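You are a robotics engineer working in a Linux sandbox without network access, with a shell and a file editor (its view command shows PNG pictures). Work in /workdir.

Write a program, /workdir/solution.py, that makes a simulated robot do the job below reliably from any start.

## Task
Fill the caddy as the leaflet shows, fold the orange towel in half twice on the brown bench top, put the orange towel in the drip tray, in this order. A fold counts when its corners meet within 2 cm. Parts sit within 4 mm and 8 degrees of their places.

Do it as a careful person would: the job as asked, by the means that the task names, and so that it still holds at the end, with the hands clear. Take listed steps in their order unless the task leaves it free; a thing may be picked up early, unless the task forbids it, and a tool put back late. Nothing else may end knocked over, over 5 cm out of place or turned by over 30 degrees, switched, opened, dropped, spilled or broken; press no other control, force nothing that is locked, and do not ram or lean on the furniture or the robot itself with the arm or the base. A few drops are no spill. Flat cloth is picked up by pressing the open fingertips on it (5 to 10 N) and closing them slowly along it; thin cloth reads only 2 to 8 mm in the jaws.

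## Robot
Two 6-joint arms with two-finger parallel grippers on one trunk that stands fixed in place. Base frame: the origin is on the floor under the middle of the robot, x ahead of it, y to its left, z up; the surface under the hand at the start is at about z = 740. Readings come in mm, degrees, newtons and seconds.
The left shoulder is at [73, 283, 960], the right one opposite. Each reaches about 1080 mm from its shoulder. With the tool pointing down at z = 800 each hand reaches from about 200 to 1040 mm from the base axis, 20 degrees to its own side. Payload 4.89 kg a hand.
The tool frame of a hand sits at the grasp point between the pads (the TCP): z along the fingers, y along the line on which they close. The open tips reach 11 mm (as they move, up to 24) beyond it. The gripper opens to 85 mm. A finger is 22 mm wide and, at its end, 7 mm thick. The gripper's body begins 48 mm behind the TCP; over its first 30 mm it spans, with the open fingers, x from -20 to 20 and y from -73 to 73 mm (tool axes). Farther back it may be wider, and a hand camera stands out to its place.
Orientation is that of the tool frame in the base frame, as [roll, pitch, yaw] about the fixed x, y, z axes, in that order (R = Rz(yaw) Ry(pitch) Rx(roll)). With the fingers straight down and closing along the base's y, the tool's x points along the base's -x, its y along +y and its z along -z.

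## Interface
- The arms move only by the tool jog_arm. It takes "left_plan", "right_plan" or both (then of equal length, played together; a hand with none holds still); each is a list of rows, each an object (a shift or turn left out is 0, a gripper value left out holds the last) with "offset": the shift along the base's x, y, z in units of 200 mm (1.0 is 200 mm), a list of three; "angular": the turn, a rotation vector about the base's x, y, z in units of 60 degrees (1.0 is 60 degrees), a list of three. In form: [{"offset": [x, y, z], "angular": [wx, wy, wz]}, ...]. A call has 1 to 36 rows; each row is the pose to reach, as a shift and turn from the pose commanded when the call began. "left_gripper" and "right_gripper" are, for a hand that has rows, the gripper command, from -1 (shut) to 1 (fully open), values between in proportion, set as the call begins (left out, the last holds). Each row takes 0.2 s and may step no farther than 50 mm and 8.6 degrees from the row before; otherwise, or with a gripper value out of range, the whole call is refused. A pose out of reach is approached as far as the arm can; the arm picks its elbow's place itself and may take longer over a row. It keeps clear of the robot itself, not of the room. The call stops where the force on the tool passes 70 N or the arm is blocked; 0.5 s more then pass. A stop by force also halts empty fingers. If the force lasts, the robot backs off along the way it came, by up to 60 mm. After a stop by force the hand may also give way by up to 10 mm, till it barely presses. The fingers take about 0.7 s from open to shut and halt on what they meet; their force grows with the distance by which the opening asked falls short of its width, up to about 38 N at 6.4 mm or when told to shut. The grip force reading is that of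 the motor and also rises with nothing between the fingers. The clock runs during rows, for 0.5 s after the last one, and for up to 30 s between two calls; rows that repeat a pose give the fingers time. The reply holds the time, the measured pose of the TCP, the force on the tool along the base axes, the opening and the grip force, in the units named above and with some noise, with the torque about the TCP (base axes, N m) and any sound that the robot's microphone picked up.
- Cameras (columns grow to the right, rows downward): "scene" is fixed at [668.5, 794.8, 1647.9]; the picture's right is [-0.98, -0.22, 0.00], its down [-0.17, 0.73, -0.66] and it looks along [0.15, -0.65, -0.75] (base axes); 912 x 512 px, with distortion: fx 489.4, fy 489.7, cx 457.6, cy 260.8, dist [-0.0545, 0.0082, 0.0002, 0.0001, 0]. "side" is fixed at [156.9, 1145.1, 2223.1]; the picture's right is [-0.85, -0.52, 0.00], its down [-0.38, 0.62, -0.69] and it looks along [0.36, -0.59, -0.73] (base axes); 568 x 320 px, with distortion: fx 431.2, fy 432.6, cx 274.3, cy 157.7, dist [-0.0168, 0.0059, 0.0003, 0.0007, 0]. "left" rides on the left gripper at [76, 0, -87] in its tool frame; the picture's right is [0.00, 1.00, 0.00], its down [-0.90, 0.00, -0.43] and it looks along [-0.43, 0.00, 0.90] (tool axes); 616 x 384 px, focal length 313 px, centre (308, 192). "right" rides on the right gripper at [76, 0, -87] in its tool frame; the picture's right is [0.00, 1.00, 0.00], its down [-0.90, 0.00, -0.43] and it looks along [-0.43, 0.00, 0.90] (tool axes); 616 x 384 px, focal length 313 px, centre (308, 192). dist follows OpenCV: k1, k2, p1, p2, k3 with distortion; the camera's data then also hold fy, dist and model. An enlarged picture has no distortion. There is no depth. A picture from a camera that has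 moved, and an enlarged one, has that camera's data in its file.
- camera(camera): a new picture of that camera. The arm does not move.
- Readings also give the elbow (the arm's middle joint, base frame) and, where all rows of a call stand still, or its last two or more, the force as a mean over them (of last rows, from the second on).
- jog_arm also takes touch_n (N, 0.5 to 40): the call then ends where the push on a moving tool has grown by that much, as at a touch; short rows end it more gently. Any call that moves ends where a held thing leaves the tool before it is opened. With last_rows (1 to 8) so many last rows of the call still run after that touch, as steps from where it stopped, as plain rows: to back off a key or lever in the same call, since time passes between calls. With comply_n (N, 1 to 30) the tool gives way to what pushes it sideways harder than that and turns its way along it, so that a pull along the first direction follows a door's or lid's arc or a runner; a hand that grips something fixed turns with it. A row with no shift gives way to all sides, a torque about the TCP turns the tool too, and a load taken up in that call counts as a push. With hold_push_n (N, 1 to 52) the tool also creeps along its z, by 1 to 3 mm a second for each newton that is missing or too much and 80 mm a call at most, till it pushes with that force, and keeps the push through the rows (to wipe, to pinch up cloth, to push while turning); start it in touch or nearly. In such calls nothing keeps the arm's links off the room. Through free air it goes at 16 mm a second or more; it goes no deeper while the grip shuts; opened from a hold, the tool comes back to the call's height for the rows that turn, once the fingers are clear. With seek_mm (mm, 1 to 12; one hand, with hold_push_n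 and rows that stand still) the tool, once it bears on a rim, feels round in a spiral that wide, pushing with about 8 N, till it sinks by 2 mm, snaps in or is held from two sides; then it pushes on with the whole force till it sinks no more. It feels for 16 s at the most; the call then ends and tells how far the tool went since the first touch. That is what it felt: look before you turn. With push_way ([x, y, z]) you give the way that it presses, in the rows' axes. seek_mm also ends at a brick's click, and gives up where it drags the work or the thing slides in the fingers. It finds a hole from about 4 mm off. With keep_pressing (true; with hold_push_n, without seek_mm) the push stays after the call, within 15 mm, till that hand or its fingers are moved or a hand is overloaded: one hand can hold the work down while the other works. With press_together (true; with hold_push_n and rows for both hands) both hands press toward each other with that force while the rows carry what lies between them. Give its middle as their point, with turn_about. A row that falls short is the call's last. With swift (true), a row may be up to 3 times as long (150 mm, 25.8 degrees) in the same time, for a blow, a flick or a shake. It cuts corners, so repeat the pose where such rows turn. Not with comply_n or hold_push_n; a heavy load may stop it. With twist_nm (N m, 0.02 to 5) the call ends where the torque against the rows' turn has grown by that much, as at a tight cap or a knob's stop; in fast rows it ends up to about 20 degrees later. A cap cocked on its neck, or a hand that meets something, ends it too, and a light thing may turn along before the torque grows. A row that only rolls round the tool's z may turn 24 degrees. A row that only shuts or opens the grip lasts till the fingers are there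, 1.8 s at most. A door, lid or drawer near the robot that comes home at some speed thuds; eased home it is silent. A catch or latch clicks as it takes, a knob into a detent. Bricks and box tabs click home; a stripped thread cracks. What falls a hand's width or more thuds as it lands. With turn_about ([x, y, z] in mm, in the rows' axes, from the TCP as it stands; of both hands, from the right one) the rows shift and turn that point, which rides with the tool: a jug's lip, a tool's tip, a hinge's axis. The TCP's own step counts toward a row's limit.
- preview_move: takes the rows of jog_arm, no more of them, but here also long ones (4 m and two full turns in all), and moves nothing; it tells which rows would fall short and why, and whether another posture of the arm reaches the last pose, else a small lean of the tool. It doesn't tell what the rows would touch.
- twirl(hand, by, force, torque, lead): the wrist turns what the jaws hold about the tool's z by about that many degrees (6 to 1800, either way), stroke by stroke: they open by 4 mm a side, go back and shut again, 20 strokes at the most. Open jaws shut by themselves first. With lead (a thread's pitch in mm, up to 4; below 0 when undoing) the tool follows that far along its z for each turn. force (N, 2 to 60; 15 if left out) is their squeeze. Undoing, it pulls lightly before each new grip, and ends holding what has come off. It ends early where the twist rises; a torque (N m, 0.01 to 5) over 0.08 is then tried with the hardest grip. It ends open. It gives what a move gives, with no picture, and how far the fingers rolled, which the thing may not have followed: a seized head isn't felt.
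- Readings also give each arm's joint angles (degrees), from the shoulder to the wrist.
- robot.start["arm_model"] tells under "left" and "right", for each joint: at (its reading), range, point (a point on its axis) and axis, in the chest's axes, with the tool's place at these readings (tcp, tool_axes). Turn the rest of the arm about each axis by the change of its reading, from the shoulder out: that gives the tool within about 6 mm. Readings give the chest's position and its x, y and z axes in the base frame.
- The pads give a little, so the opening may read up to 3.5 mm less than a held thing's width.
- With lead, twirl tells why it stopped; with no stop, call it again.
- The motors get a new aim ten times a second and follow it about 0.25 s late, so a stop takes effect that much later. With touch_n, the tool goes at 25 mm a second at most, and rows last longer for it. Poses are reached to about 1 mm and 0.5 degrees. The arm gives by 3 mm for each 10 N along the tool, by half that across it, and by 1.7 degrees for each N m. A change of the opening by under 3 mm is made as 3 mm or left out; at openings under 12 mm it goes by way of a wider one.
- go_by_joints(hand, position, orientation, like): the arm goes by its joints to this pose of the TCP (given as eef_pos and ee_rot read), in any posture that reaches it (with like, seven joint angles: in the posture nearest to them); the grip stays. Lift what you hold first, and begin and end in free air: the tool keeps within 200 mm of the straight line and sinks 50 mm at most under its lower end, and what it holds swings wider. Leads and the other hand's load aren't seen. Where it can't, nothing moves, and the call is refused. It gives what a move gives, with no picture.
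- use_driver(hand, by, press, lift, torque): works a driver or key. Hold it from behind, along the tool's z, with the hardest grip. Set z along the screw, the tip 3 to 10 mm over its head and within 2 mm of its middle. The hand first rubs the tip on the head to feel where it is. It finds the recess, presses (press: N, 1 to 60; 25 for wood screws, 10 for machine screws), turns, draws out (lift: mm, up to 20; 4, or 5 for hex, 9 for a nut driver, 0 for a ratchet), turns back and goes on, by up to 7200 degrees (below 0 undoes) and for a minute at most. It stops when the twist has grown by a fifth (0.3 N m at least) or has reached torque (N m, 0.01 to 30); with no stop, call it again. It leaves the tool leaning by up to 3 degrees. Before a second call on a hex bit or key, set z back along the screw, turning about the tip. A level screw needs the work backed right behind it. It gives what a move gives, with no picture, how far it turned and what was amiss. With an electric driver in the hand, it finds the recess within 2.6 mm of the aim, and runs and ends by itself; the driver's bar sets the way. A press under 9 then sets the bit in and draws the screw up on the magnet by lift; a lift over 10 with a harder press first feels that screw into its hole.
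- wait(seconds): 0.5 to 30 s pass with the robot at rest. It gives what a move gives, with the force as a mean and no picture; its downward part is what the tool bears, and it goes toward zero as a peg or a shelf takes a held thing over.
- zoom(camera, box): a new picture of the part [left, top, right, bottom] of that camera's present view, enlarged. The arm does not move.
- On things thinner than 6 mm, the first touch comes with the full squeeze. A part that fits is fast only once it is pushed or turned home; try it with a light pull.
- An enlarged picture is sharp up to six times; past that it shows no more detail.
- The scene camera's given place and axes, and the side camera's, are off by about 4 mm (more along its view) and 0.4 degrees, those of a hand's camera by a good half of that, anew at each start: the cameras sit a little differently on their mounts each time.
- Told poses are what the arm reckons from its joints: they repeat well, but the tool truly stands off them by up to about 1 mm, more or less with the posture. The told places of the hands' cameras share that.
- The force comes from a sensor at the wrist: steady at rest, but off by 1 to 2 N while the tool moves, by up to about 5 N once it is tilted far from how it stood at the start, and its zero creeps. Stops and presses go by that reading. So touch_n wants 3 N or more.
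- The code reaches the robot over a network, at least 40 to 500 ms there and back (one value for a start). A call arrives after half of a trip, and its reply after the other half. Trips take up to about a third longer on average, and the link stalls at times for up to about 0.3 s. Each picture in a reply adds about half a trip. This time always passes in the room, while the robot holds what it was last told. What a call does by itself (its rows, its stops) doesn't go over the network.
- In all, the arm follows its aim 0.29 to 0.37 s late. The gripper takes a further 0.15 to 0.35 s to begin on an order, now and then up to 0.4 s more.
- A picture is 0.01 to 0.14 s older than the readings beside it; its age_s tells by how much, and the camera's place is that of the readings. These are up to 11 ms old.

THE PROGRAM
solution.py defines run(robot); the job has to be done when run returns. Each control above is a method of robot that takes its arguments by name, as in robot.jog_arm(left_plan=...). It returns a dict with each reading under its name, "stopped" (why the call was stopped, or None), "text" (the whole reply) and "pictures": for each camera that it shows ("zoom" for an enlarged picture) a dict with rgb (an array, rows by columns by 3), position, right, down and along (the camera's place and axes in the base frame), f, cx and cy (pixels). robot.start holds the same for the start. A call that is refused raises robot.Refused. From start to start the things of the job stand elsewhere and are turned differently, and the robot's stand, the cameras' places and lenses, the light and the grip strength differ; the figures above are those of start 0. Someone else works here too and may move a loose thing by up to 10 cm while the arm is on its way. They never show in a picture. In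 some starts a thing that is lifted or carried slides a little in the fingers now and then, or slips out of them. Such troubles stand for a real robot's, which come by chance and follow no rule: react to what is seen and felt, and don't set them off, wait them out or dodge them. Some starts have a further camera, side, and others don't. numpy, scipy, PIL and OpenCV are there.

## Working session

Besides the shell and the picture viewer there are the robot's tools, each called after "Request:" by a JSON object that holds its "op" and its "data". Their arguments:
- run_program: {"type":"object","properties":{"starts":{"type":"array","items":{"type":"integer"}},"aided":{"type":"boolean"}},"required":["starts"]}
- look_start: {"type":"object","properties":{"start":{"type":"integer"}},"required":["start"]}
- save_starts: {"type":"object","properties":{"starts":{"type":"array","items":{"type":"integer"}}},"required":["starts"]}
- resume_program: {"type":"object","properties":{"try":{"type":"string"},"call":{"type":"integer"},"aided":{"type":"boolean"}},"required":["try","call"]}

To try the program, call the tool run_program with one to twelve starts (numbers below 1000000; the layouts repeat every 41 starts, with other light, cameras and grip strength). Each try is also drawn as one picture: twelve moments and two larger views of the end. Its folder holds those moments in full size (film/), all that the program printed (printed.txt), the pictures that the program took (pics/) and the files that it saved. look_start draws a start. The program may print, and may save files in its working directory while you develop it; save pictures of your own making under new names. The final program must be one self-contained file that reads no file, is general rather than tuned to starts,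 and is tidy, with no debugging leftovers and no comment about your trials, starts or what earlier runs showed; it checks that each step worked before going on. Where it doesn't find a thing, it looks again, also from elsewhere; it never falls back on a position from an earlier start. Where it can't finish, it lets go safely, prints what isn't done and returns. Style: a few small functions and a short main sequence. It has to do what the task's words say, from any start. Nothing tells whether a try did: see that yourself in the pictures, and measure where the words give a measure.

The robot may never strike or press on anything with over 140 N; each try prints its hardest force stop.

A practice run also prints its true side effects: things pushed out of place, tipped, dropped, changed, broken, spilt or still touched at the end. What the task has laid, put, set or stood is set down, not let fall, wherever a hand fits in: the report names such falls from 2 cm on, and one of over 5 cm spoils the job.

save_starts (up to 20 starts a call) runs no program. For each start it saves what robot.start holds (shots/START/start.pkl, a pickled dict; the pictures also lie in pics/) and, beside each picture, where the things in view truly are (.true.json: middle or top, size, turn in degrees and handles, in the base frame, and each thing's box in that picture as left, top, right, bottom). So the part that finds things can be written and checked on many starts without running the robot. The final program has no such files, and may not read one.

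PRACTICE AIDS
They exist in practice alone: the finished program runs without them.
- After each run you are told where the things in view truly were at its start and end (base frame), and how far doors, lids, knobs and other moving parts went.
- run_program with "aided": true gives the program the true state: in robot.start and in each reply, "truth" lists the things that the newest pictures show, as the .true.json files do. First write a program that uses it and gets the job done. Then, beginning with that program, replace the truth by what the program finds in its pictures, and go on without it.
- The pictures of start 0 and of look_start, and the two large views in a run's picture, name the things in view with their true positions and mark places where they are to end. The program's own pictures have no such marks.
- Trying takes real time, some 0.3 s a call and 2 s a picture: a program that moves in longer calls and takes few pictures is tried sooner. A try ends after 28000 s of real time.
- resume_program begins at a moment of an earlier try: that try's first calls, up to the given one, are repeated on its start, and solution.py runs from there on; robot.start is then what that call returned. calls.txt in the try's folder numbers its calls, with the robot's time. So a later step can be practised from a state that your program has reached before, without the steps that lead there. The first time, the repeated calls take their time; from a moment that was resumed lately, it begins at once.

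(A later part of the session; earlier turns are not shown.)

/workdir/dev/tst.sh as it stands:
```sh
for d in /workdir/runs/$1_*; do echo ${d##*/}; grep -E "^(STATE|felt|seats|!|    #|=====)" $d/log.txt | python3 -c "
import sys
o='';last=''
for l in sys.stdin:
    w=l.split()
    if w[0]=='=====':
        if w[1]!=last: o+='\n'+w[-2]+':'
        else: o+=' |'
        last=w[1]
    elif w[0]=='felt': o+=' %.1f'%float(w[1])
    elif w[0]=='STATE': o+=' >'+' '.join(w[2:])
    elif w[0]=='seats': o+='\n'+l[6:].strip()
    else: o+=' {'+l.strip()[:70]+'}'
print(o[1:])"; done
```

Request:
{"op": "run_program", "data": {"starts": [229,246,255], "aided": true}}

```text
start 229: the program ran to its end; ended at 1101 s after 447 calls; force stops 0; side effects: none; picture: runs/103_start229/film.png
truly, at the start (base frame, mm): mains filter middle [961.0, 246.0, 767.0], turned -66.0 degrees; grease tub middle [862.0, 505.0, 759.0], turned -100.0 degrees; blanking cap middle [849.0, 258.0, 750.0], turned -113.0 degrees; door catch middle [911.0, 252.0, 754.0], turned -101.0 degrees; sealed bearing middle [838.0, 347.0, 747.0], turned -86.0 degrees; thermostat middle [940.0, 506.0, 755.0], turned -90.0 degrees; tape reel middle [927.0, 335.0, 748.0], turned -116.0 degrees; motor brush middle [831.0, 434.0, 754.0], turned -91.0 degrees; orange towel middle [805.0, -15.0, 744.0], its own corners [[671.0, -225.0, 743.0], [944.0, -225.0, 743.0], [953.0, 192.0, 743.0], [657.0, 194.0, 744.0]], 99% lying open; brown bench top top [960.0, 0.0, 740.0], turned -90.0 degrees; drip top [869.0, -403.0, 744.0], turned -106.0 degrees; spares caddy middle [710.0, 370.0, 748.0], turned -90.0 degrees
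truly, at the end (base frame, mm): mains filter middle [759.0, 467.0, 777.0], turned -89.0 degrees; grease tub middle [758.0, 402.0, 768.0], turned -85.0 degrees; blanking cap middle [758.0, 337.0, 760.0], turned -116.0 degrees; door catch middle [759.0, 270.0, 764.0], turned -90.0 degrees; sealed bearing middle [681.0, 466.0, 757.0], turned -87.0 degrees; thermostat middle [679.0, 401.0, 765.0], turned -89.0 degrees; tape reel middle [680.0, 336.0, 758.0], turned -118.0 degrees; motor brush middle [680.0, 271.0, 767.0], turned -90.0 degrees; orange towel middle [805.0, -15.0, 744.0], its own corners [[671.0, -225.0, 743.0], [944.0, -225.0, 743.0], [953.0, 192.0, 743.0], [657.0, 194.0, 744.0]], 99% lying open; brown bench top top [960.0, 0.0, 740.0], turned -90.0 degrees; drip top [869.0, -403.0, 744.0], turned -106.0 degrees; spares caddy middle [710.0, 369.0, 748.0], turned -90.0 degrees; drip tray middle [869.0, -403.0, 752.0], turned -106.0 degrees
['the motor brush is not seen to sit in its pocket']

start 246: the program ran to its end; ended at 775 s after 343 calls; force stops 0; side effects: none; picture: runs/103_start246/film.png
truly, at the start (base frame, mm): mains filter middle [948.0, 212.0, 767.0], turned -92.0 degrees; grease tub middle [856.0, 494.0, 759.0], turned -75.0 degrees; blanking cap middle [892.0, 255.0, 750.0], turned -63.0 degrees; door catch middle [957.0, 272.0, 754.0], turned -80.0 degrees; sealed bearing middle [873.0, 339.0, 747.0], turned -87.0 degrees; thermostat middle [926.0, 515.0, 755.0], turned -87.0 degrees; tape reel middle [983.0, 448.0, 748.0], turned -86.0 degrees; motor brush middle [933.0, 344.0, 754.0], turned -79.0 degrees; orange towel middle [805.0, -15.0, 744.0], its own corners [[671.0, -225.0, 743.0], [944.0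, -225.0, 743.0], [953.0, 192.0, 743.0], [657.0, 194.0, 744.0]], 99% lying open; brown bench top top [960.0, 0.0, 740.0], turned -90.0 degrees; drip top [861.0, -369.0, 744.0], turned -89.0 degrees; spares caddy middle [710.0, 370.0, 748.0], turned -90.0 degrees
truly, at the end (base frame, mm): mains filter middle [757.0, 467.0, 777.0], turned -89.0 degrees; grease tub middle [759.0, 403.0, 768.0], turned -90.0 degrees; blanking cap middle [757.0, 338.0, 760.0], turned -62.0 degrees; door catch middle [758.0, 273.0, 764.0], turned -90.0 degrees; sealed bearing middle [680.0, 468.0, 757.0], turned -87.0 degrees; thermostat middle [681.0, 403.0, 765.0], turned -90.0 degrees; tape reel middle [680.0, 338.0, 758.0], turned -87.0 degrees; motor brush middle [680.0, 272.0, 764.0], turned -90.0 degrees; orange towel middle [805.0, -15.0, 744.0], its own corners [[671.0, -225.0, 743.0], [944.0, -225.0, 743.0], [953.0, 192.0, 743.0], [657.0, 194.0, 744.0]], 99% lying open; brown bench top top [960.0, 0.0, 740.0], turned -90.0 degrees; drip top [861.0, -369.0, 744.0], turned -89.0 degrees; spares caddy middle [710.0, 370.0, 748.0], turned -90.0 degrees
[]

start 255: the program ran to its end; ended at 1044 s after 484 calls; force stops 0; side effects: none; picture: runs/103_start255/film.png
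truly, at the start (base frame, mm): mains filter middle [967.0, 231.0, 767.0], turned -54.0 degrees; grease tub middle [878.0, 500.0, 759.0], turned -78.0 degrees; blanking cap middle [834.0, 274.0, 750.0], turned -89.0 degrees; door catch middle [921.0, 302.0, 754.0], turned -110.0 degrees; sealed bearing middle [857.0, 334.0, 747.0], turned -85.0 degrees; thermostat middle [954.0, 514.0, 755.0], turned -97.0 degrees; tape reel middle [948.0, 384.0, 748.0], turned -107.0 degrees; motor brush middle [835.0, 410.0, 754.0], turned -71.0 degrees; orange towel middle [805.0, -15.0, 744.0], its own corners [[671.0, -225.0, 743.0], [944.0, -225.0, 743.0], [953.0, 192.0, 743.0], [657.0, 194.0, 744.0]], 99% lying open; brown bench top top [960.0, 0.0, 740.0], turned -90.0 degrees; drip top [820.0, -398.0, 744.0], turned -79.0 degrees; spares caddy middle [710.0, 370.0, 748.0], turned -90.0 degrees
truly, at the end (base frame, mm): mains filter middle [759.0, 468.0, 777.0], turned -89.0 degrees; grease tub middle [757.0, 403.0, 768.0], turned -90.0 degrees; blanking cap middle [757.0, 338.0, 760.0], turned -90.0 degrees; door catch middle [759.0, 272.0, 764.0], turned -89.0 degrees; sealed bearing middle [679.0, 468.0, 757.0], turned -90.0 degrees; thermostat middle [680.0, 403.0, 765.0], turned -91.0 degrees; tape reel middle [682.0, 338.0, 758.0], turned -107.0 degrees; motor brush middle [680.0, 273.0, 764.0], turned -90.0 degrees; orange towel middle [805.0, -15.0, 744.0], its own corners [[671.0, -225.0, 743.0], [944.0, -225.0, 743.0], [953.0, 192.0, 743.0], [657.0, 194.0, 744.0]], 99% lying open; brown bench top top [960.0, 0.0, 740.0], turned -90.0 degrees; drip top [820.0, -398.0, 744.0], turned -79.0 degrees; spares caddy middle [710.0, 370.0, 748.0], turned -90.0 degrees
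[]
```

```bash
cd /workdir; dev/tst.sh 103 | cut -c1-330
```

```text
103_start229
cap: 6.0 >m2 0 [-1.6 0.30] T13 | -0.6 >m2 0 [88 -80] T0 | 0.6 >m2 1 [-1.2 -0.30] T0
tub: 4.7 5.6 -0.1 >m0 1 [-0.60 -0.00] T0
filter: 6.9 6.9 6.8 0.8 >m1 0 [202 -221] T0 | 0.6 >m1 1 [-0.60 -0.30] T0
thermostat: {# 330 stopped in row 28 (left hand): the held thing left the tool; the} >m2 0 [3.5 64] T0 | 5.9 >m2 0 [262 105] T0 | 5.6 5.5 6.6 6.7 0.8 >m2 1 [-1.3 -1.4] T0
bearing: 6.3 5.9 0.2 >m0 1 [1.1 -1.5] T0
catch: 6.5 6.6 6.4 0.5 >m1 0 [152 -20.0] T0 | 0.2 >m1 1 [0.10 -2.3] T0
brush: 5.5 >m2 0 [0.60 -1.5] T9 | >m2 0 [0.40 -1.8] T9 | >m2 0 [-0.50 -1.1] T9 | >m2 0 [-0.10 -1.1] T9 | >m2 0 [-0.10 -1.1] T9 | >m2 0 [-0.20 -1.0] T9 | >m2 0 [0.10 -1.3] T9
reel: 5.0 6.1 5.0 6.1 4.1 5.6 4.3 5.9 2.1 6.0 5.5 6.4 0.6 >m0 1 [-0.10 -1.1] T0
caddy [710 369 0.00]  cap:1.1,0,0  tub:1.1,5,0 lter:0.5,1,0 stat:1.6,1,0 ring:0.7,0,0 atch:1.5,0,0 rush:0.7,0,0T9 reel:0.7,0,0
103_start246
cap: 6.4 6.3 5.3 6.3 5.9 6.3 6.4 6.1 0.3 >m0 1 [0.20 0.40] T0
tub: 6.2 6.4 6.5 0.3 >m1 0 [100 92] T0 | 0.6 >m1 1 [2.5 0.50] T0
filter: 6.6 6.4 6.5 0.3 >m2 0 [191 -255] T0 | 0.4 >m2 1 [0.10 0.00] T0
thermostat: 6.8 6.7 0.5 >m0 1 [2.8 0.40] T0
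bearing: 6.6 6.1 6.3 -0.0 >m1 0 [194 -129] T0 | 1.0 >m1 1 [1.5 0.50] T0
catch: 6.7 >m2 0 [1.0 1.4] T7 | 0.8 >m2 0 [199 2.9] T0 | 0.6 >m2 1 [1.8 0.20] T0
brush: 6.4 6.7 0.7 >m0 1 [2.4 -0.70] T0
reel: 6.7 6.5 6.8 0.8 >m1 0 [304 110] T0 | 1.1 >m1 1 [1.7 0.10] T0
caddy [710 370 0.00]  cap:2.1,0,0  tub:0.5,0,0 lter:2.1,1,0 stat:0.7,0,0 ring:0.7,0,0 atch:1.1,0,0 rush:0.7,0,0 reel:0.7,0,0
103_start255
cap: 5.2 5.2 5.2 -0.7 >m1 0 [75 -62] T0 | -0.7 >m1 1 [-2.3 0.60] T0
tub: 6.0 >m2 0 [-1.6 0.50] T13 | 1.2 >m2 0 [118 97] T0 | {! take the fingers did not close on the grease tub} >m2 0 [146 182] T0 | 4.6 5.3 5.5 5.7 0.1 >m2 1 [-2.4 1.0] T0
filter: 6.0 5.9 0.0 >m0 1 [-0.70 0.60] T0
thermostat: 5.7 5.6 5.7 -0.1 >m1 0 [273 112] T0 | -0.7 >m1 1 [-0.70 0.50] T0
bearing: 4.1 >m2 0 [-1.7 2.2] T10 | -0.9 >m2 0 [176 -133] T0 | 4.2 6.7 4.8 7.6 5.0 4.5 3.1 7.8 5.2 8.2 5.8 8.0 5.6 5.1 2.6 3.0 >m2 0 [176 -131] T0 | 4.9 5.8 5.9 5.9 -0.1 >m2 1 [-2.1 0.40] T0
catch: 5.5 5.5 5.0 5.3 5.3 5.7 5.4 5.3 -0.4 >m0 1 [-0.50 -1.2] T0
brush: 6.2 6.3 6.3 0.6 >m1 0 [153 137] T0 | -0.2 >m1 1 [-0.40 0.10] T0
reel: 5.9 >m2 0 [-1.7 3.2] T8 | -0.9 >m2 0 [266 49] T0 | 3.3 0.3 >m2 1 [1.9 0.10] T0
caddy [710 370 0.00]  cap:2.1,0,0  tub:2.1,0,0 lter:0.5,1,0 stat:0.7,-1,0 ring:1.6,0,0 atch:0.5,1,0 rush:0.7,0,0 reel:1.6,0,0
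```

```bash
cd /workdir; ls; wc -l src/*; cat dev/final.sh; cat dev/par.py; cat src/d_towel.py
```

```text
dev
jobs
pics
runs
shots
solution.py
src
start0
v
  191 src/a_core.py
  160 src/b_things.py
  292 src/c_caddy.py
  317 src/d_towel.py
   18 src/e_main.py
    3 src/m_caddy.py
   11 src/z_debug.py
  992 total
#!/bin/bash
cd /workdir; python3 - <<'F'
parts=[open(f'src/{n}.py').read().strip('\n') for n in ('a_core','b_things','c_caddy','d_towel','e_main')]
s='\n\n\n'.join(parts)+'\n'; open('solution.py','w').write(s)
import ast,re; t=ast.parse(s)
names=[n.name for n in ast.walk(t) if isinstance(n,(ast.FunctionDef,ast.ClassDef))]+re.findall(r'\b[A-Z][A-Z_]{2,}\b',s)
print('lines',s.count('\n'),'long',[i+1 for i,l in enumerate(s.split('\n')) if len(l)>120],'unused',{n for n in names if len(re.findall(r'\b'+n+r'\b',s))<2})
F
class P:
    skew=0.4; over=(20,-20,0); popen=38; pmax=7.8; short=7; dy=-4; aside2=-15; cstep=35
    rise=((10,60,52),(95,160,35),(155,235,25)); lay=((125,235,30),(125,185,30),(65,160,32),(5,110,42),(-30,65,55),(-45,34,60))
def claim():
    import os
    for f in sorted(os.listdir('/workdir/jobs')):
        try:
            t=open('/workdir/jobs/'+f).read(); os.remove('/workdir/jobs/'+f)
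        except OSError: continue
        d={}; exec(t,{},d)
        for k,v in d.items(): setattr(P,k,v)
        LOG('JOB',t.strip()); return


# ---------------------------------------------------------------- seeing the towel and the tray

# sides: the short and the long one. top: the level of the upper face. fill: least share of its box in its colour.
Shape = namedtuple("Shape", "sides top fill", defaults=[0.8])
FLAT, STRIP, STACK = Shape((300, 422), BENCH + 5), Shape((154, 426), BENCH + 11), Shape((157, 206), BENCH + 23)
TRAY = Shape((230, 290), BENCH + 25, 0.3)
TRAY_FLOOR = BENCH + 4

# corners: near right, far right, far left, near left. size: along and across the yaw. fill: share of its box.
Patch = namedtuple("Patch", "corners place size fill")


def orange(hues):
    return (hues[..., 0] > 0.38) & (hues[..., 1] < -0.25)


def green(hues):
    return hues[..., 0] < -0.15


def patch(eye, colour, middle, z, half=(330, 380), bridge=23):
    """The largest patch of a colour on the level z within an area, or None."""
    view, grid = eye.plan((*middle, 0), half, z)
    mask = colour(tones(cv2.GaussianBlur(view, (0, 0), 1))).astype("u1")
    mask = cv2.morphologyEx(mask, cv2.MORPH_CLOSE, np.ones((bridge, bridge)))
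    contours = cv2.findContours(mask, cv2.RETR_EXTERNAL, cv2.CHAIN_APPROX_NONE)[0]
    contour = max(contours, key=cv2.contourArea, default=None)
    if contour is None or cv2.contourArea(contour) < 6000:
        return None
    rim = grid[contour[:, 0, 1], contour[:, 0, 0]]
    centre, _, yaw = cv2.minAreaRect(rim.astype("f4"))
    place = np.array([*centre, wrap(yaw, 90)])
    own = local(place, rim)
    size = np.ptp(own, axis=0)
    corners = []
    for side in np.array([[-1, -1], [1, -1], [1, 1], [-1, 1]]):
        near = np.linalg.norm(own - own[(own @ side).argmax()], axis=1) < 30
        corners.append(side * np.percentile(own[near] * side, 75, axis=0))
    return Patch(placed(place, corners), place, size, cv2.contourArea(contour) / size.prod())


def matches(seen, shape, tolerance=18):
    return seen is not None and seen.fill > shape.fill and np.abs(np.sort(seen.size) - shape.sides).max() < tolerance


def lookout(arms, middle):
    """A picture of the bench around a point, from the left hand standing beside it."""
    return arms.look(LEFT, tips_at([middle[0], middle[1] + 200, BENCH + 340], -90, 10), [68, 0, 548, 384], grip=85)


def front_edge(arms):
    """The x of the bench's front edge."""
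    view, grid = lookout(arms, (780, 0)).plan((600, 0, 0), (90, 150), BENCH)
    blueness = cv2.GaussianBlur(np.median(tones(view)[..., 1], axis=1), (1, 5), 0).ravel()
    return grid[np.gradient(blueness).argmin(), 0, 0]


def find_towel(arms):
    """The shape and the patch of the towel on the bench; corners that do not meet spoil its outline."""
    for middle in (780, 0), (780, -130), (700, 100), (820, -60):
        eye = lookout(arms, middle)
        for shape in FLAT, STRIP, STACK:
            towel = patch(eye, orange, middle, shape.top)
            if matches(towel, shape, 40 if shape is FLAT else 18):
                return shape, towel
    raise Trouble("the towel is not seen to lie on the bench flat or neatly folded")


def find_end(arms, shape, expected, depth=330):
    """The place of the middle of the towel's end that points at the robot."""
    for shift in (0, 0), (60, -80):
        towel = patch(lookout(arms, np.add(expected[:2], shift)), orange, expected[:2], shape.top, (depth, 250))
        if towel is not None:
            along = local(towel.place, towel.corners[[0, 3]])[:, 0].mean()
            return np.array([*placed(towel.place, (along, 0)), towel.place[2]])
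    raise Slip("the towel's end is not where it should be")


def find_tray(arms):
    """The tray's place and the patch of the towel in or beside it, if any."""
    middles = [(810, -400), (810, -550), (700, -300), (950, -300)]
    for _ in range(6):
        middle = middles.pop(0)
        eye = arms.look(RIGHT, overlook(middle, 380), grip=85)
        tray = patch(eye, green, middle, TRAY.top)
        if matches(tray, TRAY, 10):
            return tray.place, patch(eye, orange, tray.place[:2], STACK.top, (200, 180))
        if tray is not None:
            middles.insert(0, tray.place[:2] - (20, 0))
        if not middles:
            break
    raise Trouble("the drip tray was not found")


def follow_tray(arms, place):
    """The tray's place anew if the left hand sees that it has been moved."""
    tray = patch(lookout(arms, (780, -30)), green, place[:2], (BENCH + TRAY.top) / 2, bridge=61)
    return tray.place if matches(tray, TRAY, 50) and np.hypot(*(tray.place - place)[:2]) > 15 else place


# ---------------------------------------------------------------- handling cloth

RIGHT_AT_REST = tips_at((560, -420, 980), -20, 10)
WORK_LINE = -60


def press(arms, poses, opening, force):
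    """Set open fingertips on the cloth at {hand: pose} and push down."""
    arms.move({hand: shifted(pose, UP * 50) for hand, pose in poses.items()}, grip=opening)
    arms.move({hand: shifted(pose, UP * 4) for hand, pose in poses.items()}, rest=1)
    arms.stay(poses, 8, hold_push_n=force)


def withdraw(arms, hands, shift):
    arms.move({hand: shifted(arms.pose(hand), shift) for hand in hands}, step=15)


def slide(arms, shape, spots, way):
    """Push the towel along a way of places under open fingertips, set on it at {hand: distance along its yaw}."""
    def hands(place, z):
        return {hand: tips_at([*placed(place, (along, 0)), z], place[2], opening=85) for hand, along in spots.items()}

    arms.move(hands(way[0], BENCH + 130))
    press(arms, hands(way[0], shape.top), 85, 5)
    level = np.mean([arms.pose(hand)[0][2] for hand in spots]) - tip_reach(85)
    arms.move(*[hands(place, level) for place in way[1:]], hold_push_n=5)
    withdraw(arms, spots, UP * 70)
    arms.go(RIGHT, RIGHT_AT_REST)


def both_hands(place, z, span, lean=0, opening=0):
    """Poses of the hands a span apart across a place, closing along its yaw."""
    return {hand: tips_at([*placed(place, (0, side * span / 2)), z], place[2], lean, -90 * side, opening)
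            for hand, side in ((LEFT, 1), (RIGHT, -1))}


def holding(x, y, height, lean, heading=0):
    """The right hand's pose with one finger under the cloth and the other on it."""
    return {RIGHT: tips_at([x, y, BENCH + height], heading, lean, -90)}


def holding_along(x, y, way):
    """Such poses for stops given as (distance ahead of x, height, lean, heading)."""
    return [holding(x + ahead, y, *rest) for ahead, *rest in way]


def carry(arms, *stations, **options):
    if not arms.move(*stations, **options):
        raise Slip("the towel slipped or caught on something")


def take_end(arms, shape, edge, aside):
    """Slide the towel's near end out over the bench's edge and grip it by its faces.

    Returns the fingertips' x and y, and how far onto the cloth they reach."""
    goal = np.array([edge - 23, WORK_LINE, 0])
    for tries_left in 3, 2, 1, 0:
        end = find_end(arms, shape, goal)
        if (np.abs(end - goal) < (4, 25, 4)).all():
            break
        if not tries_left:
            raise Trouble("the towel could not be slid to the bench's edge")
        slide(arms, shape, {RIGHT: 85}, np.linspace(end, goal, 2 + int(np.linalg.norm(goal - end) / 8)))
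    x, y, thickness = edge - 1.5, end[1] + aside, shape.top - BENCH
    height, opening = thickness / 2 + 1.5, thickness + 47
    approach = holding(x - 60, y, height + 110, 35), holding(x - 55, y, height, 73)
    arms.move(*approach, grip=opening)
    arms.move(holding(x, y, height, 73), step=10, rest=1)
    arms.stay([RIGHT], grip=0)
    if not 0.33 < arms.opening(RIGHT) / thickness < 0.65:
        arms.stay([RIGHT], 3, grip=opening)
        arms.move(*approach[::-1], step=15)
        raise Slip("the fingers did not get all layers of the towel")
    return x, y, x - end[0]


def let_go(arms):
    """Set down on the bench whatever a hand still holds, and bring the hands clear."""
    over, down = {}, {}
    for hand in arms.shut:
        position, rotation = arms.pose(hand)
        upright = Rotation.align_vectors([-UP], [rotation.apply(UP)])[0] * rotation
        x, y = np.clip(position[0], 720, 880), position[1]
        over[hand] = np.array([x, y, max(position[2], BENCH + 80)]), upright
        down[hand] = np.array([x, y, BENCH + 35]), upright
    if over:
        arms.move(over, step=25)
        arms.move(down, touch_n=4)
        arms.stay(down, 3, grip=70)
        withdraw(arms, down, UP * 120)
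    arms.go(RIGHT, RIGHT_AT_REST)


# ---------------------------------------------------------------- folding the towel and putting it away

def smooth(arms, towel):
    """Draw the near corners toward the robot, each by as much as its end of the towel is rucked up."""
    widths = np.linalg.norm(towel.corners[[1, 2]] - towel.corners[[0, 3]], axis=1)
    back, poses, pulls = about("z", towel.place[2]).apply([-1, 0, 0]), {}, {}
    for hand, corner, width, side in zip((RIGHT, LEFT), towel.corners[[0, 3]], widths, (-1, 1)):
        spot = placed((*corner, towel.place[2]), (25, -25 * side))
        poses[hand] = tips_at([*spot, FLAT.top], towel.place[2], 0, -90 * side, 10)
        pulls[hand] = back * (FLAT.sides[0] - width + 11)
    arms.move({hand: shifted(pose, UP * 140) for hand, pose in poses.items()})
    press(arms, poses, 10, 4)
    arms.move({hand: shifted(arms.pose(hand), pull) for hand, pull in pulls.items()}, step=5, hold_push_n=4)
    withdraw(arms, poses, UP * 60)
    arms.go(RIGHT, RIGHT_AT_REST)


def first_fold(arms, edge):
    """Lift the towel by the middles of its ends and lay it down doubled, drawing it over the bench's edge."""
    corners = find_towel(arms)[1].corners
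    if np.linalg.norm(corners[[1, 2]] - corners[[0, 3]], axis=1).min() < FLAT.sides[0] - 12:
        raise Slip("the towel is still rucked up")
    right, left = corners[:2].mean(0), corners[2:].mean(0)
    place = np.array([*(left + right) / 2, np.degrees(np.arctan2(right[0] - left[0], left[1] - right[1])) - 0.4])
    span, hands, opening = np.linalg.norm(left - right) - 32, (LEFT, RIGHT), 38
    arms.move(both_hands(place, BENCH + 140, span))
    press(arms, both_hands(place, FLAT.top, span, opening=opening), opening, 7)
    arms.stay(hands, 4, grip=0, hold_push_n=7)
    if not all(3 < arms.opening(hand) < 7.8 for hand in hands):
        arms.stay(hands, 3, grip=opening)
        withdraw(arms, hands, UP * 60)
        raise Slip("the fingers did not get a clean pinch of the towel")
    way = [both_hands((edge + ahead, -10, 0), BENCH + height, span, lean)
           for ahead, height, lean in ((-68, 150, -30), (-68, 105, -30), (35, 85, -30), (145, 12, -35))]
    carry(arms, both_hands(place, BENCH + 150, span), *way[:2], step=22, rest=2)
    carry(arms, *way[2:], step=22)
    arms.stay(hands, 3, grip=20)
    withdraw(arms, hands, [25, 0, 60])


def turn_strip(arms, strip, edge):
    """Turn the doubled towel under both hands, till one end points at the robot and the open side lies to the right."""
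    start, goal = strip.place - (0, 0, 90), np.array([edge - 27 + strip.size[1] / 2, WORK_LINE, 0])
    beyond = goal + P.over
    way = [start + (beyond - start) * (min(1.5 * share, 1), share ** 3, share) for share in np.linspace(0, 1, 25)]
    slide(arms, STRIP, {LEFT: -115, RIGHT: 105}, [*way, *np.linspace(beyond, goal, 5)[1:]])


def second_fold(arms, edge):
    """Hang the doubled towel up by one end, trail it out on the bench and bring that end back over the other.

    Drawing it in over the bench's edge keeps its two layers together."""
    aside = -5
    x, y, depth = take_end(arms, STRIP, edge, aside)
    free = STRIP.sides[1] - depth
    rise = [(0, 60, 50), (-25, 210, 20), (-45, free + 3, 0, 10)]
    lower = [(-45, 205, 0, 10)]
    trail = [(15, 195, 0, 10), (155, 200, 0, 3), (free - 84, 185, 8)]
    for way in rise, lower, trail:
        carry(arms, *holding_along(x, y, way), step=25, rest=3)
    x, y = find_end(arms, STRIP, (edge - 23, WORK_LINE), 193)[:2] + (depth - 7, aside + P.dy)
    carry(arms, *holding_along(x, y, [(160, 175, 15), (68, 115, 40), (12, 55, 58), (0, 27, 72)]), step=25, rest=1)
    arms.stay([RIGHT], 3, grip=18)
    withdraw(arms, [RIGHT], [-depth - 30, 0, 8])
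    arms.move(holding(x - 70, y, 150, 35))


def fold_towel(arms, edge):
    """Fold the towel twice, going by the shape that each step is seen to leave."""
    for _ in range(8):
        shape, towel = find_towel(arms)
        if shape is STACK:
            return
        with suppress(Slip):
            if shape is FLAT:
                smooth(arms, towel)
                first_fold(arms, edge)
            elif towel.size[0] < towel.size[1]:
                turn_strip(arms, towel, edge)
            else:
                second_fold(arms, edge)
        let_go(arms)
    raise Trouble("the towel did not come to lie folded twice")


def over_tray(tray, aside, along, height, least_lean):
    """The holding pose over a point of the tray, leaning no more than the reach demands."""
    for lean in range(least_lean, 61, 3):
        station = holding(*placed(tray, (along, aside)), TRAY_FLOOR - BENCH + height, lean, tray[2])
        if in_reach(RIGHT, station[RIGHT]):
            return station
    raise Trouble("the drip tray is out of reach")


def carry_to_tray(arms, tray, edge):
    """Lift the folded towel by its open end and lay it in the tray, its fold first."""
    aside = -15
    lay = [(125, 235, 30), (125, 185, 30), (65, 160, 32), (5, 110, 42), (-30, 65, 55), (-45, 34, 60)]
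    x, y, depth = take_end(arms, STACK, edge, aside)
    rise = holding_along(x, y, [(10, 60, 52), (95, 160, 35), (155, 235, 25)])
    carry(arms, *rise, over_tray(tray, aside, *lay[0]), step=35)
    tray = follow_tray(arms, tray)
    carry(arms, *[over_tray(tray, aside, *stop) for stop in lay], step=18, rest=1)
    arms.stay([RIGHT], 3, grip=28)
    withdraw(arms, [RIGHT], arms.pose(RIGHT)[1].apply(UP) * (-depth - 20))
    withdraw(arms, [RIGHT], UP * 100)


def put_in_tray(arms, edge):
    for _ in range(4):
        tray, towel = find_tray(arms)
        arms.go(RIGHT, RIGHT_AT_REST)
        if towel is not None and (np.abs(local(tray, towel.corners)) < np.flip(TRAY.sides) / 2 + 10).all():
            if matches(towel, STACK):
                return
            raise Trouble("the towel lies in the drip tray, but is no longer neatly folded")
        if find_towel(arms)[0] is not STACK:
            fold_towel(arms, edge)
        with suppress(Slip):
            carry_to_tray(arms, tray, edge)
        let_go(arms)
    raise Trouble("the towel is not seen to lie in the drip tray")
```

```bash
cd /workdir; cat src/a_core.py src/e_main.py
```

```text
"""Fill the spares caddy, fold the orange towel twice and lay it in the drip tray.

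Lengths are in mm and angles in degrees, in the base frame. A pose is (TCP position, rotation);
the place of a thing is (x, y, yaw).
"""
from collections import namedtuple
from contextlib import suppress
from itertools import product

import cv2
import numpy as np
from scipy.ndimage import maximum_filter1d
from scipy.optimize import least_squares
from scipy.spatial.transform import Rotation

BENCH = 740.0
LEFT, RIGHT = "left", "right"
UP = np.array([0.0, 0.0, 1.0])
WOOD = (140, 110, 75)


class Trouble(Exception):
    """A step did not work."""


class Slip(Trouble):
    """A step did not work, but may be tried again."""


# ---------------------------------------------------------------- geometry

def about(axis, angle):
    return Rotation.from_euler(axis, angle, degrees=True)


def wrap(angle, period=360):
    return (angle + period / 2) % period - period / 2


def placed(place, points):
    """Points given in a thing's own axes, in the base frame."""
    cos, sin = np.cos(np.radians(place[2])), np.sin(np.radians(place[2]))
    return np.asarray(points, float) @ [[cos, sin], [-sin, cos]] + place[:2]


def local(place, points):
    """Points given in the base frame, in a thing's own axes."""
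    return placed((0, 0, -place[2]), np.asarray(points, float) - place[:2])


def tip_reach(opening):
    """How far the fingertips stand beyond the TCP."""
    return np.interp(opening, [0, 12, 25, 40, 55, 70, 85], [23.9, 24.6, 24.2, 22.5, 20, 16.2, 11.1])


def tips_at(point, heading=0, lean=0, roll=0, opening=0):
    """The pose with the fingertips at a point, leaning from straight down toward a heading.

    With roll 0 the fingers close across the heading and the camera is behind them."""
    rotation = about("z", heading) * about("y", -lean) * about("z", roll) * about("y", 180)
    return np.asarray(point, float) - rotation.apply(UP) * tip_reach(opening), rotation


def shifted(pose, shift):
    return pose[0] + shift, pose[1]


def between(start, end, share):
    """A pose part of the way along, with the fingertips on a straight line."""
    tips = [position + rotation.apply(UP) * tip_reach(0) for position, rotation in (start, end)]
    rotation = Rotation.from_rotvec((end[1] * start[1].inv()).as_rotvec() * share) * start[1]
    return tips[0] + (tips[1] - tips[0]) * share - rotation.apply(UP) * tip_reach(0), rotation


def in_reach(hand, pose):
    """Whether the arm gets to a pose with its elbow still a little bent."""
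    fingers = pose[1].apply(UP)
    wrist = pose[0] - 242 * fingers - [60, 420 if hand == LEFT else -420, 960]
    out = wrist * [1, 1, 0] / np.hypot(*wrist[:2])
    link = np.cross(fingers, np.cross(UP, out))
    in_plane = out * np.sqrt(max(wrist[:2] @ wrist[:2] - 134 ** 2, 0)) + UP * wrist[2]
    return np.linalg.norm(in_plane - 100 * link / np.linalg.norm(link)) < 808


# ---------------------------------------------------------------- robot

def tones(rgb):
    """Two hues and a brightness; shade changes only the last."""
    log = np.log(np.asarray(rgb, "f4") + 24)
    return np.stack([log[..., 0] - log[..., 1], log[..., 2] - log[..., 1], log.mean(-1) / 2], -1)


def white_balance(rgb):
    """The gains that give the bench its known colour, or None if little of it shows."""
    pixels = cv2.blur(rgb, (5, 5))[::4, ::4].reshape(-1, 3)
    hues, usual = tones(pixels)[:, :2], tones(WOOD)[:2]
    for tolerance in 0.19, 0.1, 0.07:
        wood = np.linalg.norm(hues - usual, axis=1) < tolerance
        if wood.mean() < 0.2:
            return None
        usual = np.median(hues[wood], axis=0)
    return WOOD / np.median(pixels[wood], axis=0)


class Eye:
    """A picture and its camera; the correction shifts and turns the camera in its own axes."""

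    def __init__(self, picture, correction=np.zeros(6)):
        axes = np.array([picture["right"], picture["down"], picture["along"]])
        self.rgb = picture["rgb"]
        self.origin = picture["position"] + correction[:3] @ axes
        self.axes = Rotation.from_rotvec(correction[3:], degrees=True).as_matrix() @ axes
        self.focal, self.centre = picture["f"], np.array([picture["cx"], picture["cy"]])

    def pixel(self, xy, z):
        xy = np.asarray(xy, float)
        ray = (xy - self.origin[:2]) @ self.axes[:, :2].T + (z - self.origin[2]) * self.axes[:, 2]
        return self.centre + self.focal * ray[..., :2] / np.maximum(ray[..., 2:], 1)

    def point(self, pixel, z):
        ray = (np.asarray(pixel) - self.centre) / self.focal @ self.axes[:2] + self.axes[2]
        return self.origin[:2] + ray[..., :2] * (z - self.origin[2]) / ray[..., 2:]

    def plan(self, place, half, z, cell=1.0):
        """The level z around a place as seen from straight above, and the xy of each cell."""
        steps = [np.arange(-h, h + cell / 2, cell) for h in half]
        grid = placed(place, np.stack(np.meshgrid(*steps, indexing="ij"), -1))
        return cv2.remap(self.rgb, self.pixel(grid, z).astype("f4"), None, cv2.INTER_LINEAR), grid


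class Arms:
    """Moves both hands through poses and takes their pictures."""

    def __init__(self, robot):
        self.robot, self.reading, self.shut = robot, robot.start, set()
        self.correction = {LEFT: np.zeros(6), RIGHT: np.zeros(6)}
        self.gains = {LEFT: np.ones(3), RIGHT: np.ones(3)}

    def pose(self, hand):
        return np.array(self.reading[hand + "_eef_pos"]), about("xyz", self.reading[hand + "_ee_rot"])

    def opening(self, hand):
        return self.reading[hand + "_gripper_width"]

    def play(self, rows, grip=None, **options):
        """Run rows of {hand: pose} in one call; True if it ran to its end."""
        for hand in rows[0]:
            position, rotation = self.pose(hand)
            options[hand + "_plan"] = [
                {"offset": list((row[hand][0] - position) / 200),
                 "angular": list((row[hand][1] * rotation.inv()).as_rotvec(degrees=True) / 60)} for row in rows]
            if grip is not None:
                options[hand + "_gripper"] = float(np.clip(grip / 42.5 - 1, -1, 1))
                (self.shut.discard if grip else self.shut.add)(hand)
        try:
            self.reading = self.robot.jog_arm(**options)
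        except self.robot.Refused as refusal:
            raise Trouble(f"a move was refused: {refusal}") from refusal
        return not self.reading["stopped"] and "out of reach" not in self.reading["text"]

    def move(self, *stations, step=42, rest=0, **options):
        """Go through stations of {hand: pose}; True if nothing stopped the hands."""
        rows = [{hand: self.pose(hand) for hand in stations[0]}]
        for station in stations:
            start, count = rows[-1], 1
            for hand, (position, rotation) in station.items():
                angle = np.degrees((rotation * start[hand][1].inv()).magnitude())
                count = max(count, np.linalg.norm(position - start[hand][0]) / step, angle / 7.5)
            shares = np.linspace(0, 1, int(np.ceil(count)) + 1)[1:]
            rows += [{hand: between(start[hand], station[hand], share) for hand in station} for share in shares]
        rows = rows[1:] + rows[-1:] * rest
        return all(self.play(rows[i:i + 36], **options) for i in range(0, len(rows), 36))

    def go(self, hand, *poses, **options):
        return self.move(*[{hand: pose} for pose in poses], **options)

    def stay(self, hands, rows=1, **options):
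        return self.play([{hand: self.pose(hand) for hand in hands}] * rows, **options)

    def picture(self, hand, box=None):
        reply = self.robot.zoom(camera=hand, box=box) if box else self.robot.camera(camera=hand)
        picture = reply["pictures"]["zoom" if box else hand]
        gains = white_balance(np.ascontiguousarray(picture["rgb"]))
        if gains is not None:
            self.gains[hand] = gains
        return {**picture, "rgb": np.ascontiguousarray(picture["rgb"] * self.gains[hand], "f4")}

    def look(self, hand, pose, box=None, grip=None):
        self.go(hand, pose, rest=1, grip=grip)
        return Eye(self.picture(hand, box), self.correction[hand])



def run(robot):
    arms = Arms(robot)
    step, undone = "filling the caddy", []
    try:
        undone += fill_caddy(arms)
        step = "folding the towel"
        let_go(arms)
        edge = front_edge(arms)
        fold_towel(arms, edge)
        step = "putting the towel in the drip tray"
        put_in_tray(arms, edge)
    except Trouble as trouble:
        undone.append(f"{step} and what follows ({trouble})")
        with suppress(Trouble):
            let_go(arms)
    print("Not done: " + "; ".join(undone) if undone else "The caddy is filled and the folded towel lies in the tray.")
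```

```bash
cd /workdir; cat src/b_things.py
```

```text
# ---------------------------------------------------------------- rigid things and how they are found

# A layer is a disc (diameter) or a box (length, width), with its heights, colour and own offset.
Layer = namedtuple("Layer", "shape low high colour offset", defaults=[(0, 0)])
# period: turn after which it looks the same (0: any). hold: (layer gripped, height of the fingertips).
Thing = namedtuple("Thing", "name layers period pocket hold", defaults=[None, None])

SLATE, FOAM, HOLE = (80, 79, 77), (198, 91, 55), (62, 52, 35)
RED, YELLOW, GREEN, BLUE = (190, 62, 51), (210, 165, 42), (61, 108, 70), (60, 100, 165)
BLACK, WHITE, STEEL, BRASS = (53, 51, 48), (232, 224, 200), (150, 141, 128), (138, 110, 50)
BEIGE, INK, FLANGE, CHROME = (168, 144, 102), (128, 104, 40), (115, 92, 32), (182, 176, 163)
SHADE = np.array([0.7, 0.6, 0.5])
CADDY_TOP, POCKET_FLOOR = BENCH + 16, BENCH + 10


def tabs(low, high):
    return [Layer((5.5, 1.3), low, high, BRASS, (0, side)) for side in (-5, 5)]


# In the order of the leaflet. Each pocket is given in the caddy's axes, x away from the reader of its labels.
PARTS = [
    Thing("blanking cap", [Layer(28.8, 0, 17.5, RED), Layer(25.5, 17.5, 20, RED)],
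          0, Layer(32, 13, 13, FOAM, (49, -32.5)), (0, 8.5)),
    Thing("grease tub", [Layer(37, 0, 28, YELLOW), Layer(41, 28, 37, YELLOW),
                         Layer((5.6, 24), 37, 37, INK, (4.7, 0)), Layer((5, 8), 37, 37, INK, (-4.2, 3.7)),
                         Layer((5, 3.6), 37, 37, INK, (-5.6, -5.8))],
          360, Layer(41, 13, 13, FOAM, (49, 32.5)), (1, 19)),
    Thing("mains filter", [Layer(25.3, 46, 46, CHROME), Layer(21.3, 46, 46, BLACK), *tabs(46, 54)],
          180, Layer(28, 13, 13, FOAM, (49, 97.5)), (0, 22)),
    Thing("thermostat", [Layer(31.5, 0, 5, FLANGE), Layer(24.8, 5, 21.7, GREEN), *tabs(21.7, 30)],
          180, Layer(35, 13, 13, FOAM, (-29.5, 32.5)), (1, 9)),
    Thing("sealed bearing", [Layer(47, 0, 14, STEEL), Layer(38.5, 14, 14, RED), Layer(27, 14, 14, STEEL),
                             Layer(19, 14, 14, HOLE)],
          0, Layer(50, 13, 13, FOAM, (-29.5, 97.5)), (0, 7)),
    Thing("door catch", [Layer((25.5, 49.5), 0, 21, BLACK), Layer((15.5, 23.5), 21, 28, WHITE),
                         Layer((3.4, 13.5), 28, 28, BLACK)],
          180, Layer((29, 53), 13, 13, FOAM, (49, -97.5)), (0, 10)),
    Thing("motor brush", [Layer((16, 40), 0, 14, BEIGE), Layer((8, 23), 14, 22, BRASS), Layer((5, 20), 22, 28, BLACK)],
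          180, Layer((19, 43), 13, 13, FOAM, (-29.5, -97.5)), (0, 7.5)),
    Thing("tape reel", [Layer(54.6, 0, 17, BLUE), Layer(47, 17, 17, WHITE), Layer(24, 17, 17, HOLE)],
          0, Layer(58, 13, 13, FOAM, (-29.5, -32.5)), (0, 8)),
]


def caddy_with(parts):
    """The caddy with these parts in their pockets."""
    layers = [Layer((160, 270), 0, CADDY_TOP - BENCH, SLATE)] + [part.pocket for part in PARTS if part not in parts]
    rise = POCKET_FLOOR - BENCH
    layers += [Layer(shape, low + rise, high + rise, colour, np.add(offset, part.pocket.offset))
               for part in parts for shape, low, high, colour, offset in part.layers]
    return Thing("caddy", layers, 360)


def outline(layer):
    if np.isscalar(layer.shape):
        angles = np.linspace(0, 2 * np.pi, 40, endpoint=False)
        return np.c_[np.cos(angles), np.sin(angles)] * layer.shape / 2 + layer.offset
    return np.array([[-1, -1], [1, -1], [1, 1], [-1, 1]]) * layer.shape / 2 + layer.offset


def radius(thing):
    return max(np.linalg.norm(outline(layer), axis=1).max() for layer in thing.layers)


def palette(thing):
    return np.array([WOOD] + [c for layer in thing.layers for c in (layer.colour * SHADE, layer.colour)], "f4")


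def paint(thing, place, project, size):
    """A map of the thing's faces, numbered as in its palette."""
    faces = np.zeros(size, "u1")
    for number, layer in enumerate(thing.layers):
        xy = placed(place, outline(layer))
        foot, top = [np.round(project(xy, z) * 16).astype("i4") for z in (layer.low, layer.high)]
        if layer.high > layer.low:
            cv2.fillConvexPoly(faces, cv2.convexHull(np.r_[foot, top]), 2 * number + 1, shift=4)
        cv2.fillConvexPoly(faces, top, 2 * number + 2, shift=4)
    return faces


def descend(cost, start, steps):
    best, lowest = np.array(start, float), cost(start)
    for scale in 1, 0.5, 0.25:
        moves = [sign * scale * move for move in np.diag(steps) if move.any() for sign in (1, -1)]
        for _ in range(12):
            value, index = min((cost(best + move), i) for i, move in enumerate(moves))
            if value >= lowest:
                break
            best, lowest = best + moves[index], value
    return best


def fit(eye, thing, place, floor=BENCH):
    """Refine a place; also returns how unlike the thing the picture is there (0 alike, 1 bare ground)."""
    scale = eye.focal / np.linalg.norm(eye.origin - [*place[:2], floor])
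    gain = np.clip(scale, 45 / radius(thing), 90 / radius(thing)) / scale
    rim = np.vstack([eye.pixel(placed(place, outline(layer)), floor + z)
                     for layer in thing.layers for z in (layer.low, layer.high)])
    low = np.maximum(rim.min(0) - 7 * scale, 0).astype(int)
    high = np.minimum(rim.max(0) + 7 * scale, eye.rgb.shape[1::-1]).astype(int)
    if (high - low).min() < 8:
        return place, np.inf
    window = cv2.GaussianBlur(eye.rgb[low[1]:high[1], low[0]:high[0]], (0, 0), 0.6 / min(gain, 1))
    window = tones(cv2.resize(window, None, fx=gain, fy=gain))

    def faces(at):
        return paint(thing, at, lambda xy, z: (eye.pixel(xy, floor + z) - low + 0.5) * gain - 0.5, window.shape[:2])

    def around(at, margin):
        return cv2.distanceTransform((faces(at) == 0).astype("u1"), cv2.DIST_L2, 3) < margin * scale * gain

    def unevenness(at):
        numbers = faces(at)[near]
        return -sum((np.bincount(numbers, tone) ** 2 / np.maximum(np.bincount(numbers), 1)).sum() for tone in seen.T)

    def unlikeness(at):
        numbers = faces(at)
        expected = tones(cv2.GaussianBlur(palette(thing)[numbers], (0, 0), max(gain, 1))[near])
        error, on_thing = seen - expected, numbers[near] > 0
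        error[:, 2] -= np.clip(np.median(error[:, 2]), -0.25, 0.25)
        share = (error ** 2).sum(1) / max(expected.var(0).sum(), 1e-3)
        return np.minimum(share, np.where(on_thing, 3, 0.8)).mean()

    turn = min(4, 60 / radius(thing)) if thing.period else 0
    for cost, margin, steps in (unlikeness, 5, [2, 2, turn]), (unevenness, 3, [0.4, 0.4, turn / 2]):
        near = around(place, margin)
        if near.sum() < 50:
            return place, np.inf
        seen = window[near]
        if cost is unevenness and thing.period and np.isscalar(thing.layers[0].shape):
            place = min(([*place[:2], yaw] for yaw in np.arange(0, thing.period, 6)), key=unlikeness)
        place = descend(cost, place, steps)
    return np.array([*place[:2], wrap(place[2], thing.period or 360)]), unlikeness(place)


def search(eye, thing, middle, half, floor=BENCH):
    """The best place for a thing within an area, and how unlike it the picture is there."""
    cell = max(1.5, radius(thing) / 40)
    span = int((radius(thing) + 4) / cell)
    heights = np.repeat([layer.high for layer in thing.layers], 2)
    levels = floor + np.round(np.r_[heights[0], heights] / (2 * cell)) * 2 * cell
    plans = {level: eye.plan((*middle, 0), np.add(half, span * cell), level, cell) for level in levels}
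    views = {level: tones(cv2.GaussianBlur(view, (0, 0), 0.7)) for level, (view, _) in plans.items()}
    colours, errors = tones(palette(thing)), []
    yaws = [0] if np.isscalar(thing.layers[0].shape) else np.arange(0, thing.period, 6)
    for yaw in yaws:
        top = paint(thing, (0, 0, yaw), lambda xy, z: xy[:, ::-1] / cell + span, (2 * span + 1,) * 2)
        weight = np.where(top > 0, 1, 0.3 * cv2.dilate(np.sign(top), np.ones((5, 5))))
        weight = (weight / np.bincount(top.ravel())[top] ** 0.25).astype("f4")
        errors.append(sum(cv2.matchTemplate(view, colours[top], cv2.TM_SQDIFF, mask=weight * (levels[top] == level))
                          for level, view in views.items()))
    errors, grid, results = np.array(errors), plans[levels[0]][1][span:-span, span:-span], []
    for _ in range(6):
        turn, row, column = np.unravel_index(errors.argmin(), errors.shape)
        results.append(fit(eye, thing, (*grid[row, column], yaws[turn]), floor))
        errors[:, np.linalg.norm(grid - grid[row, column], axis=-1) < radius(thing) / 2] = np.inf
        if results[-1][1] < 0.42:
            break
    return min(results, key=lambda result: result[1])
```

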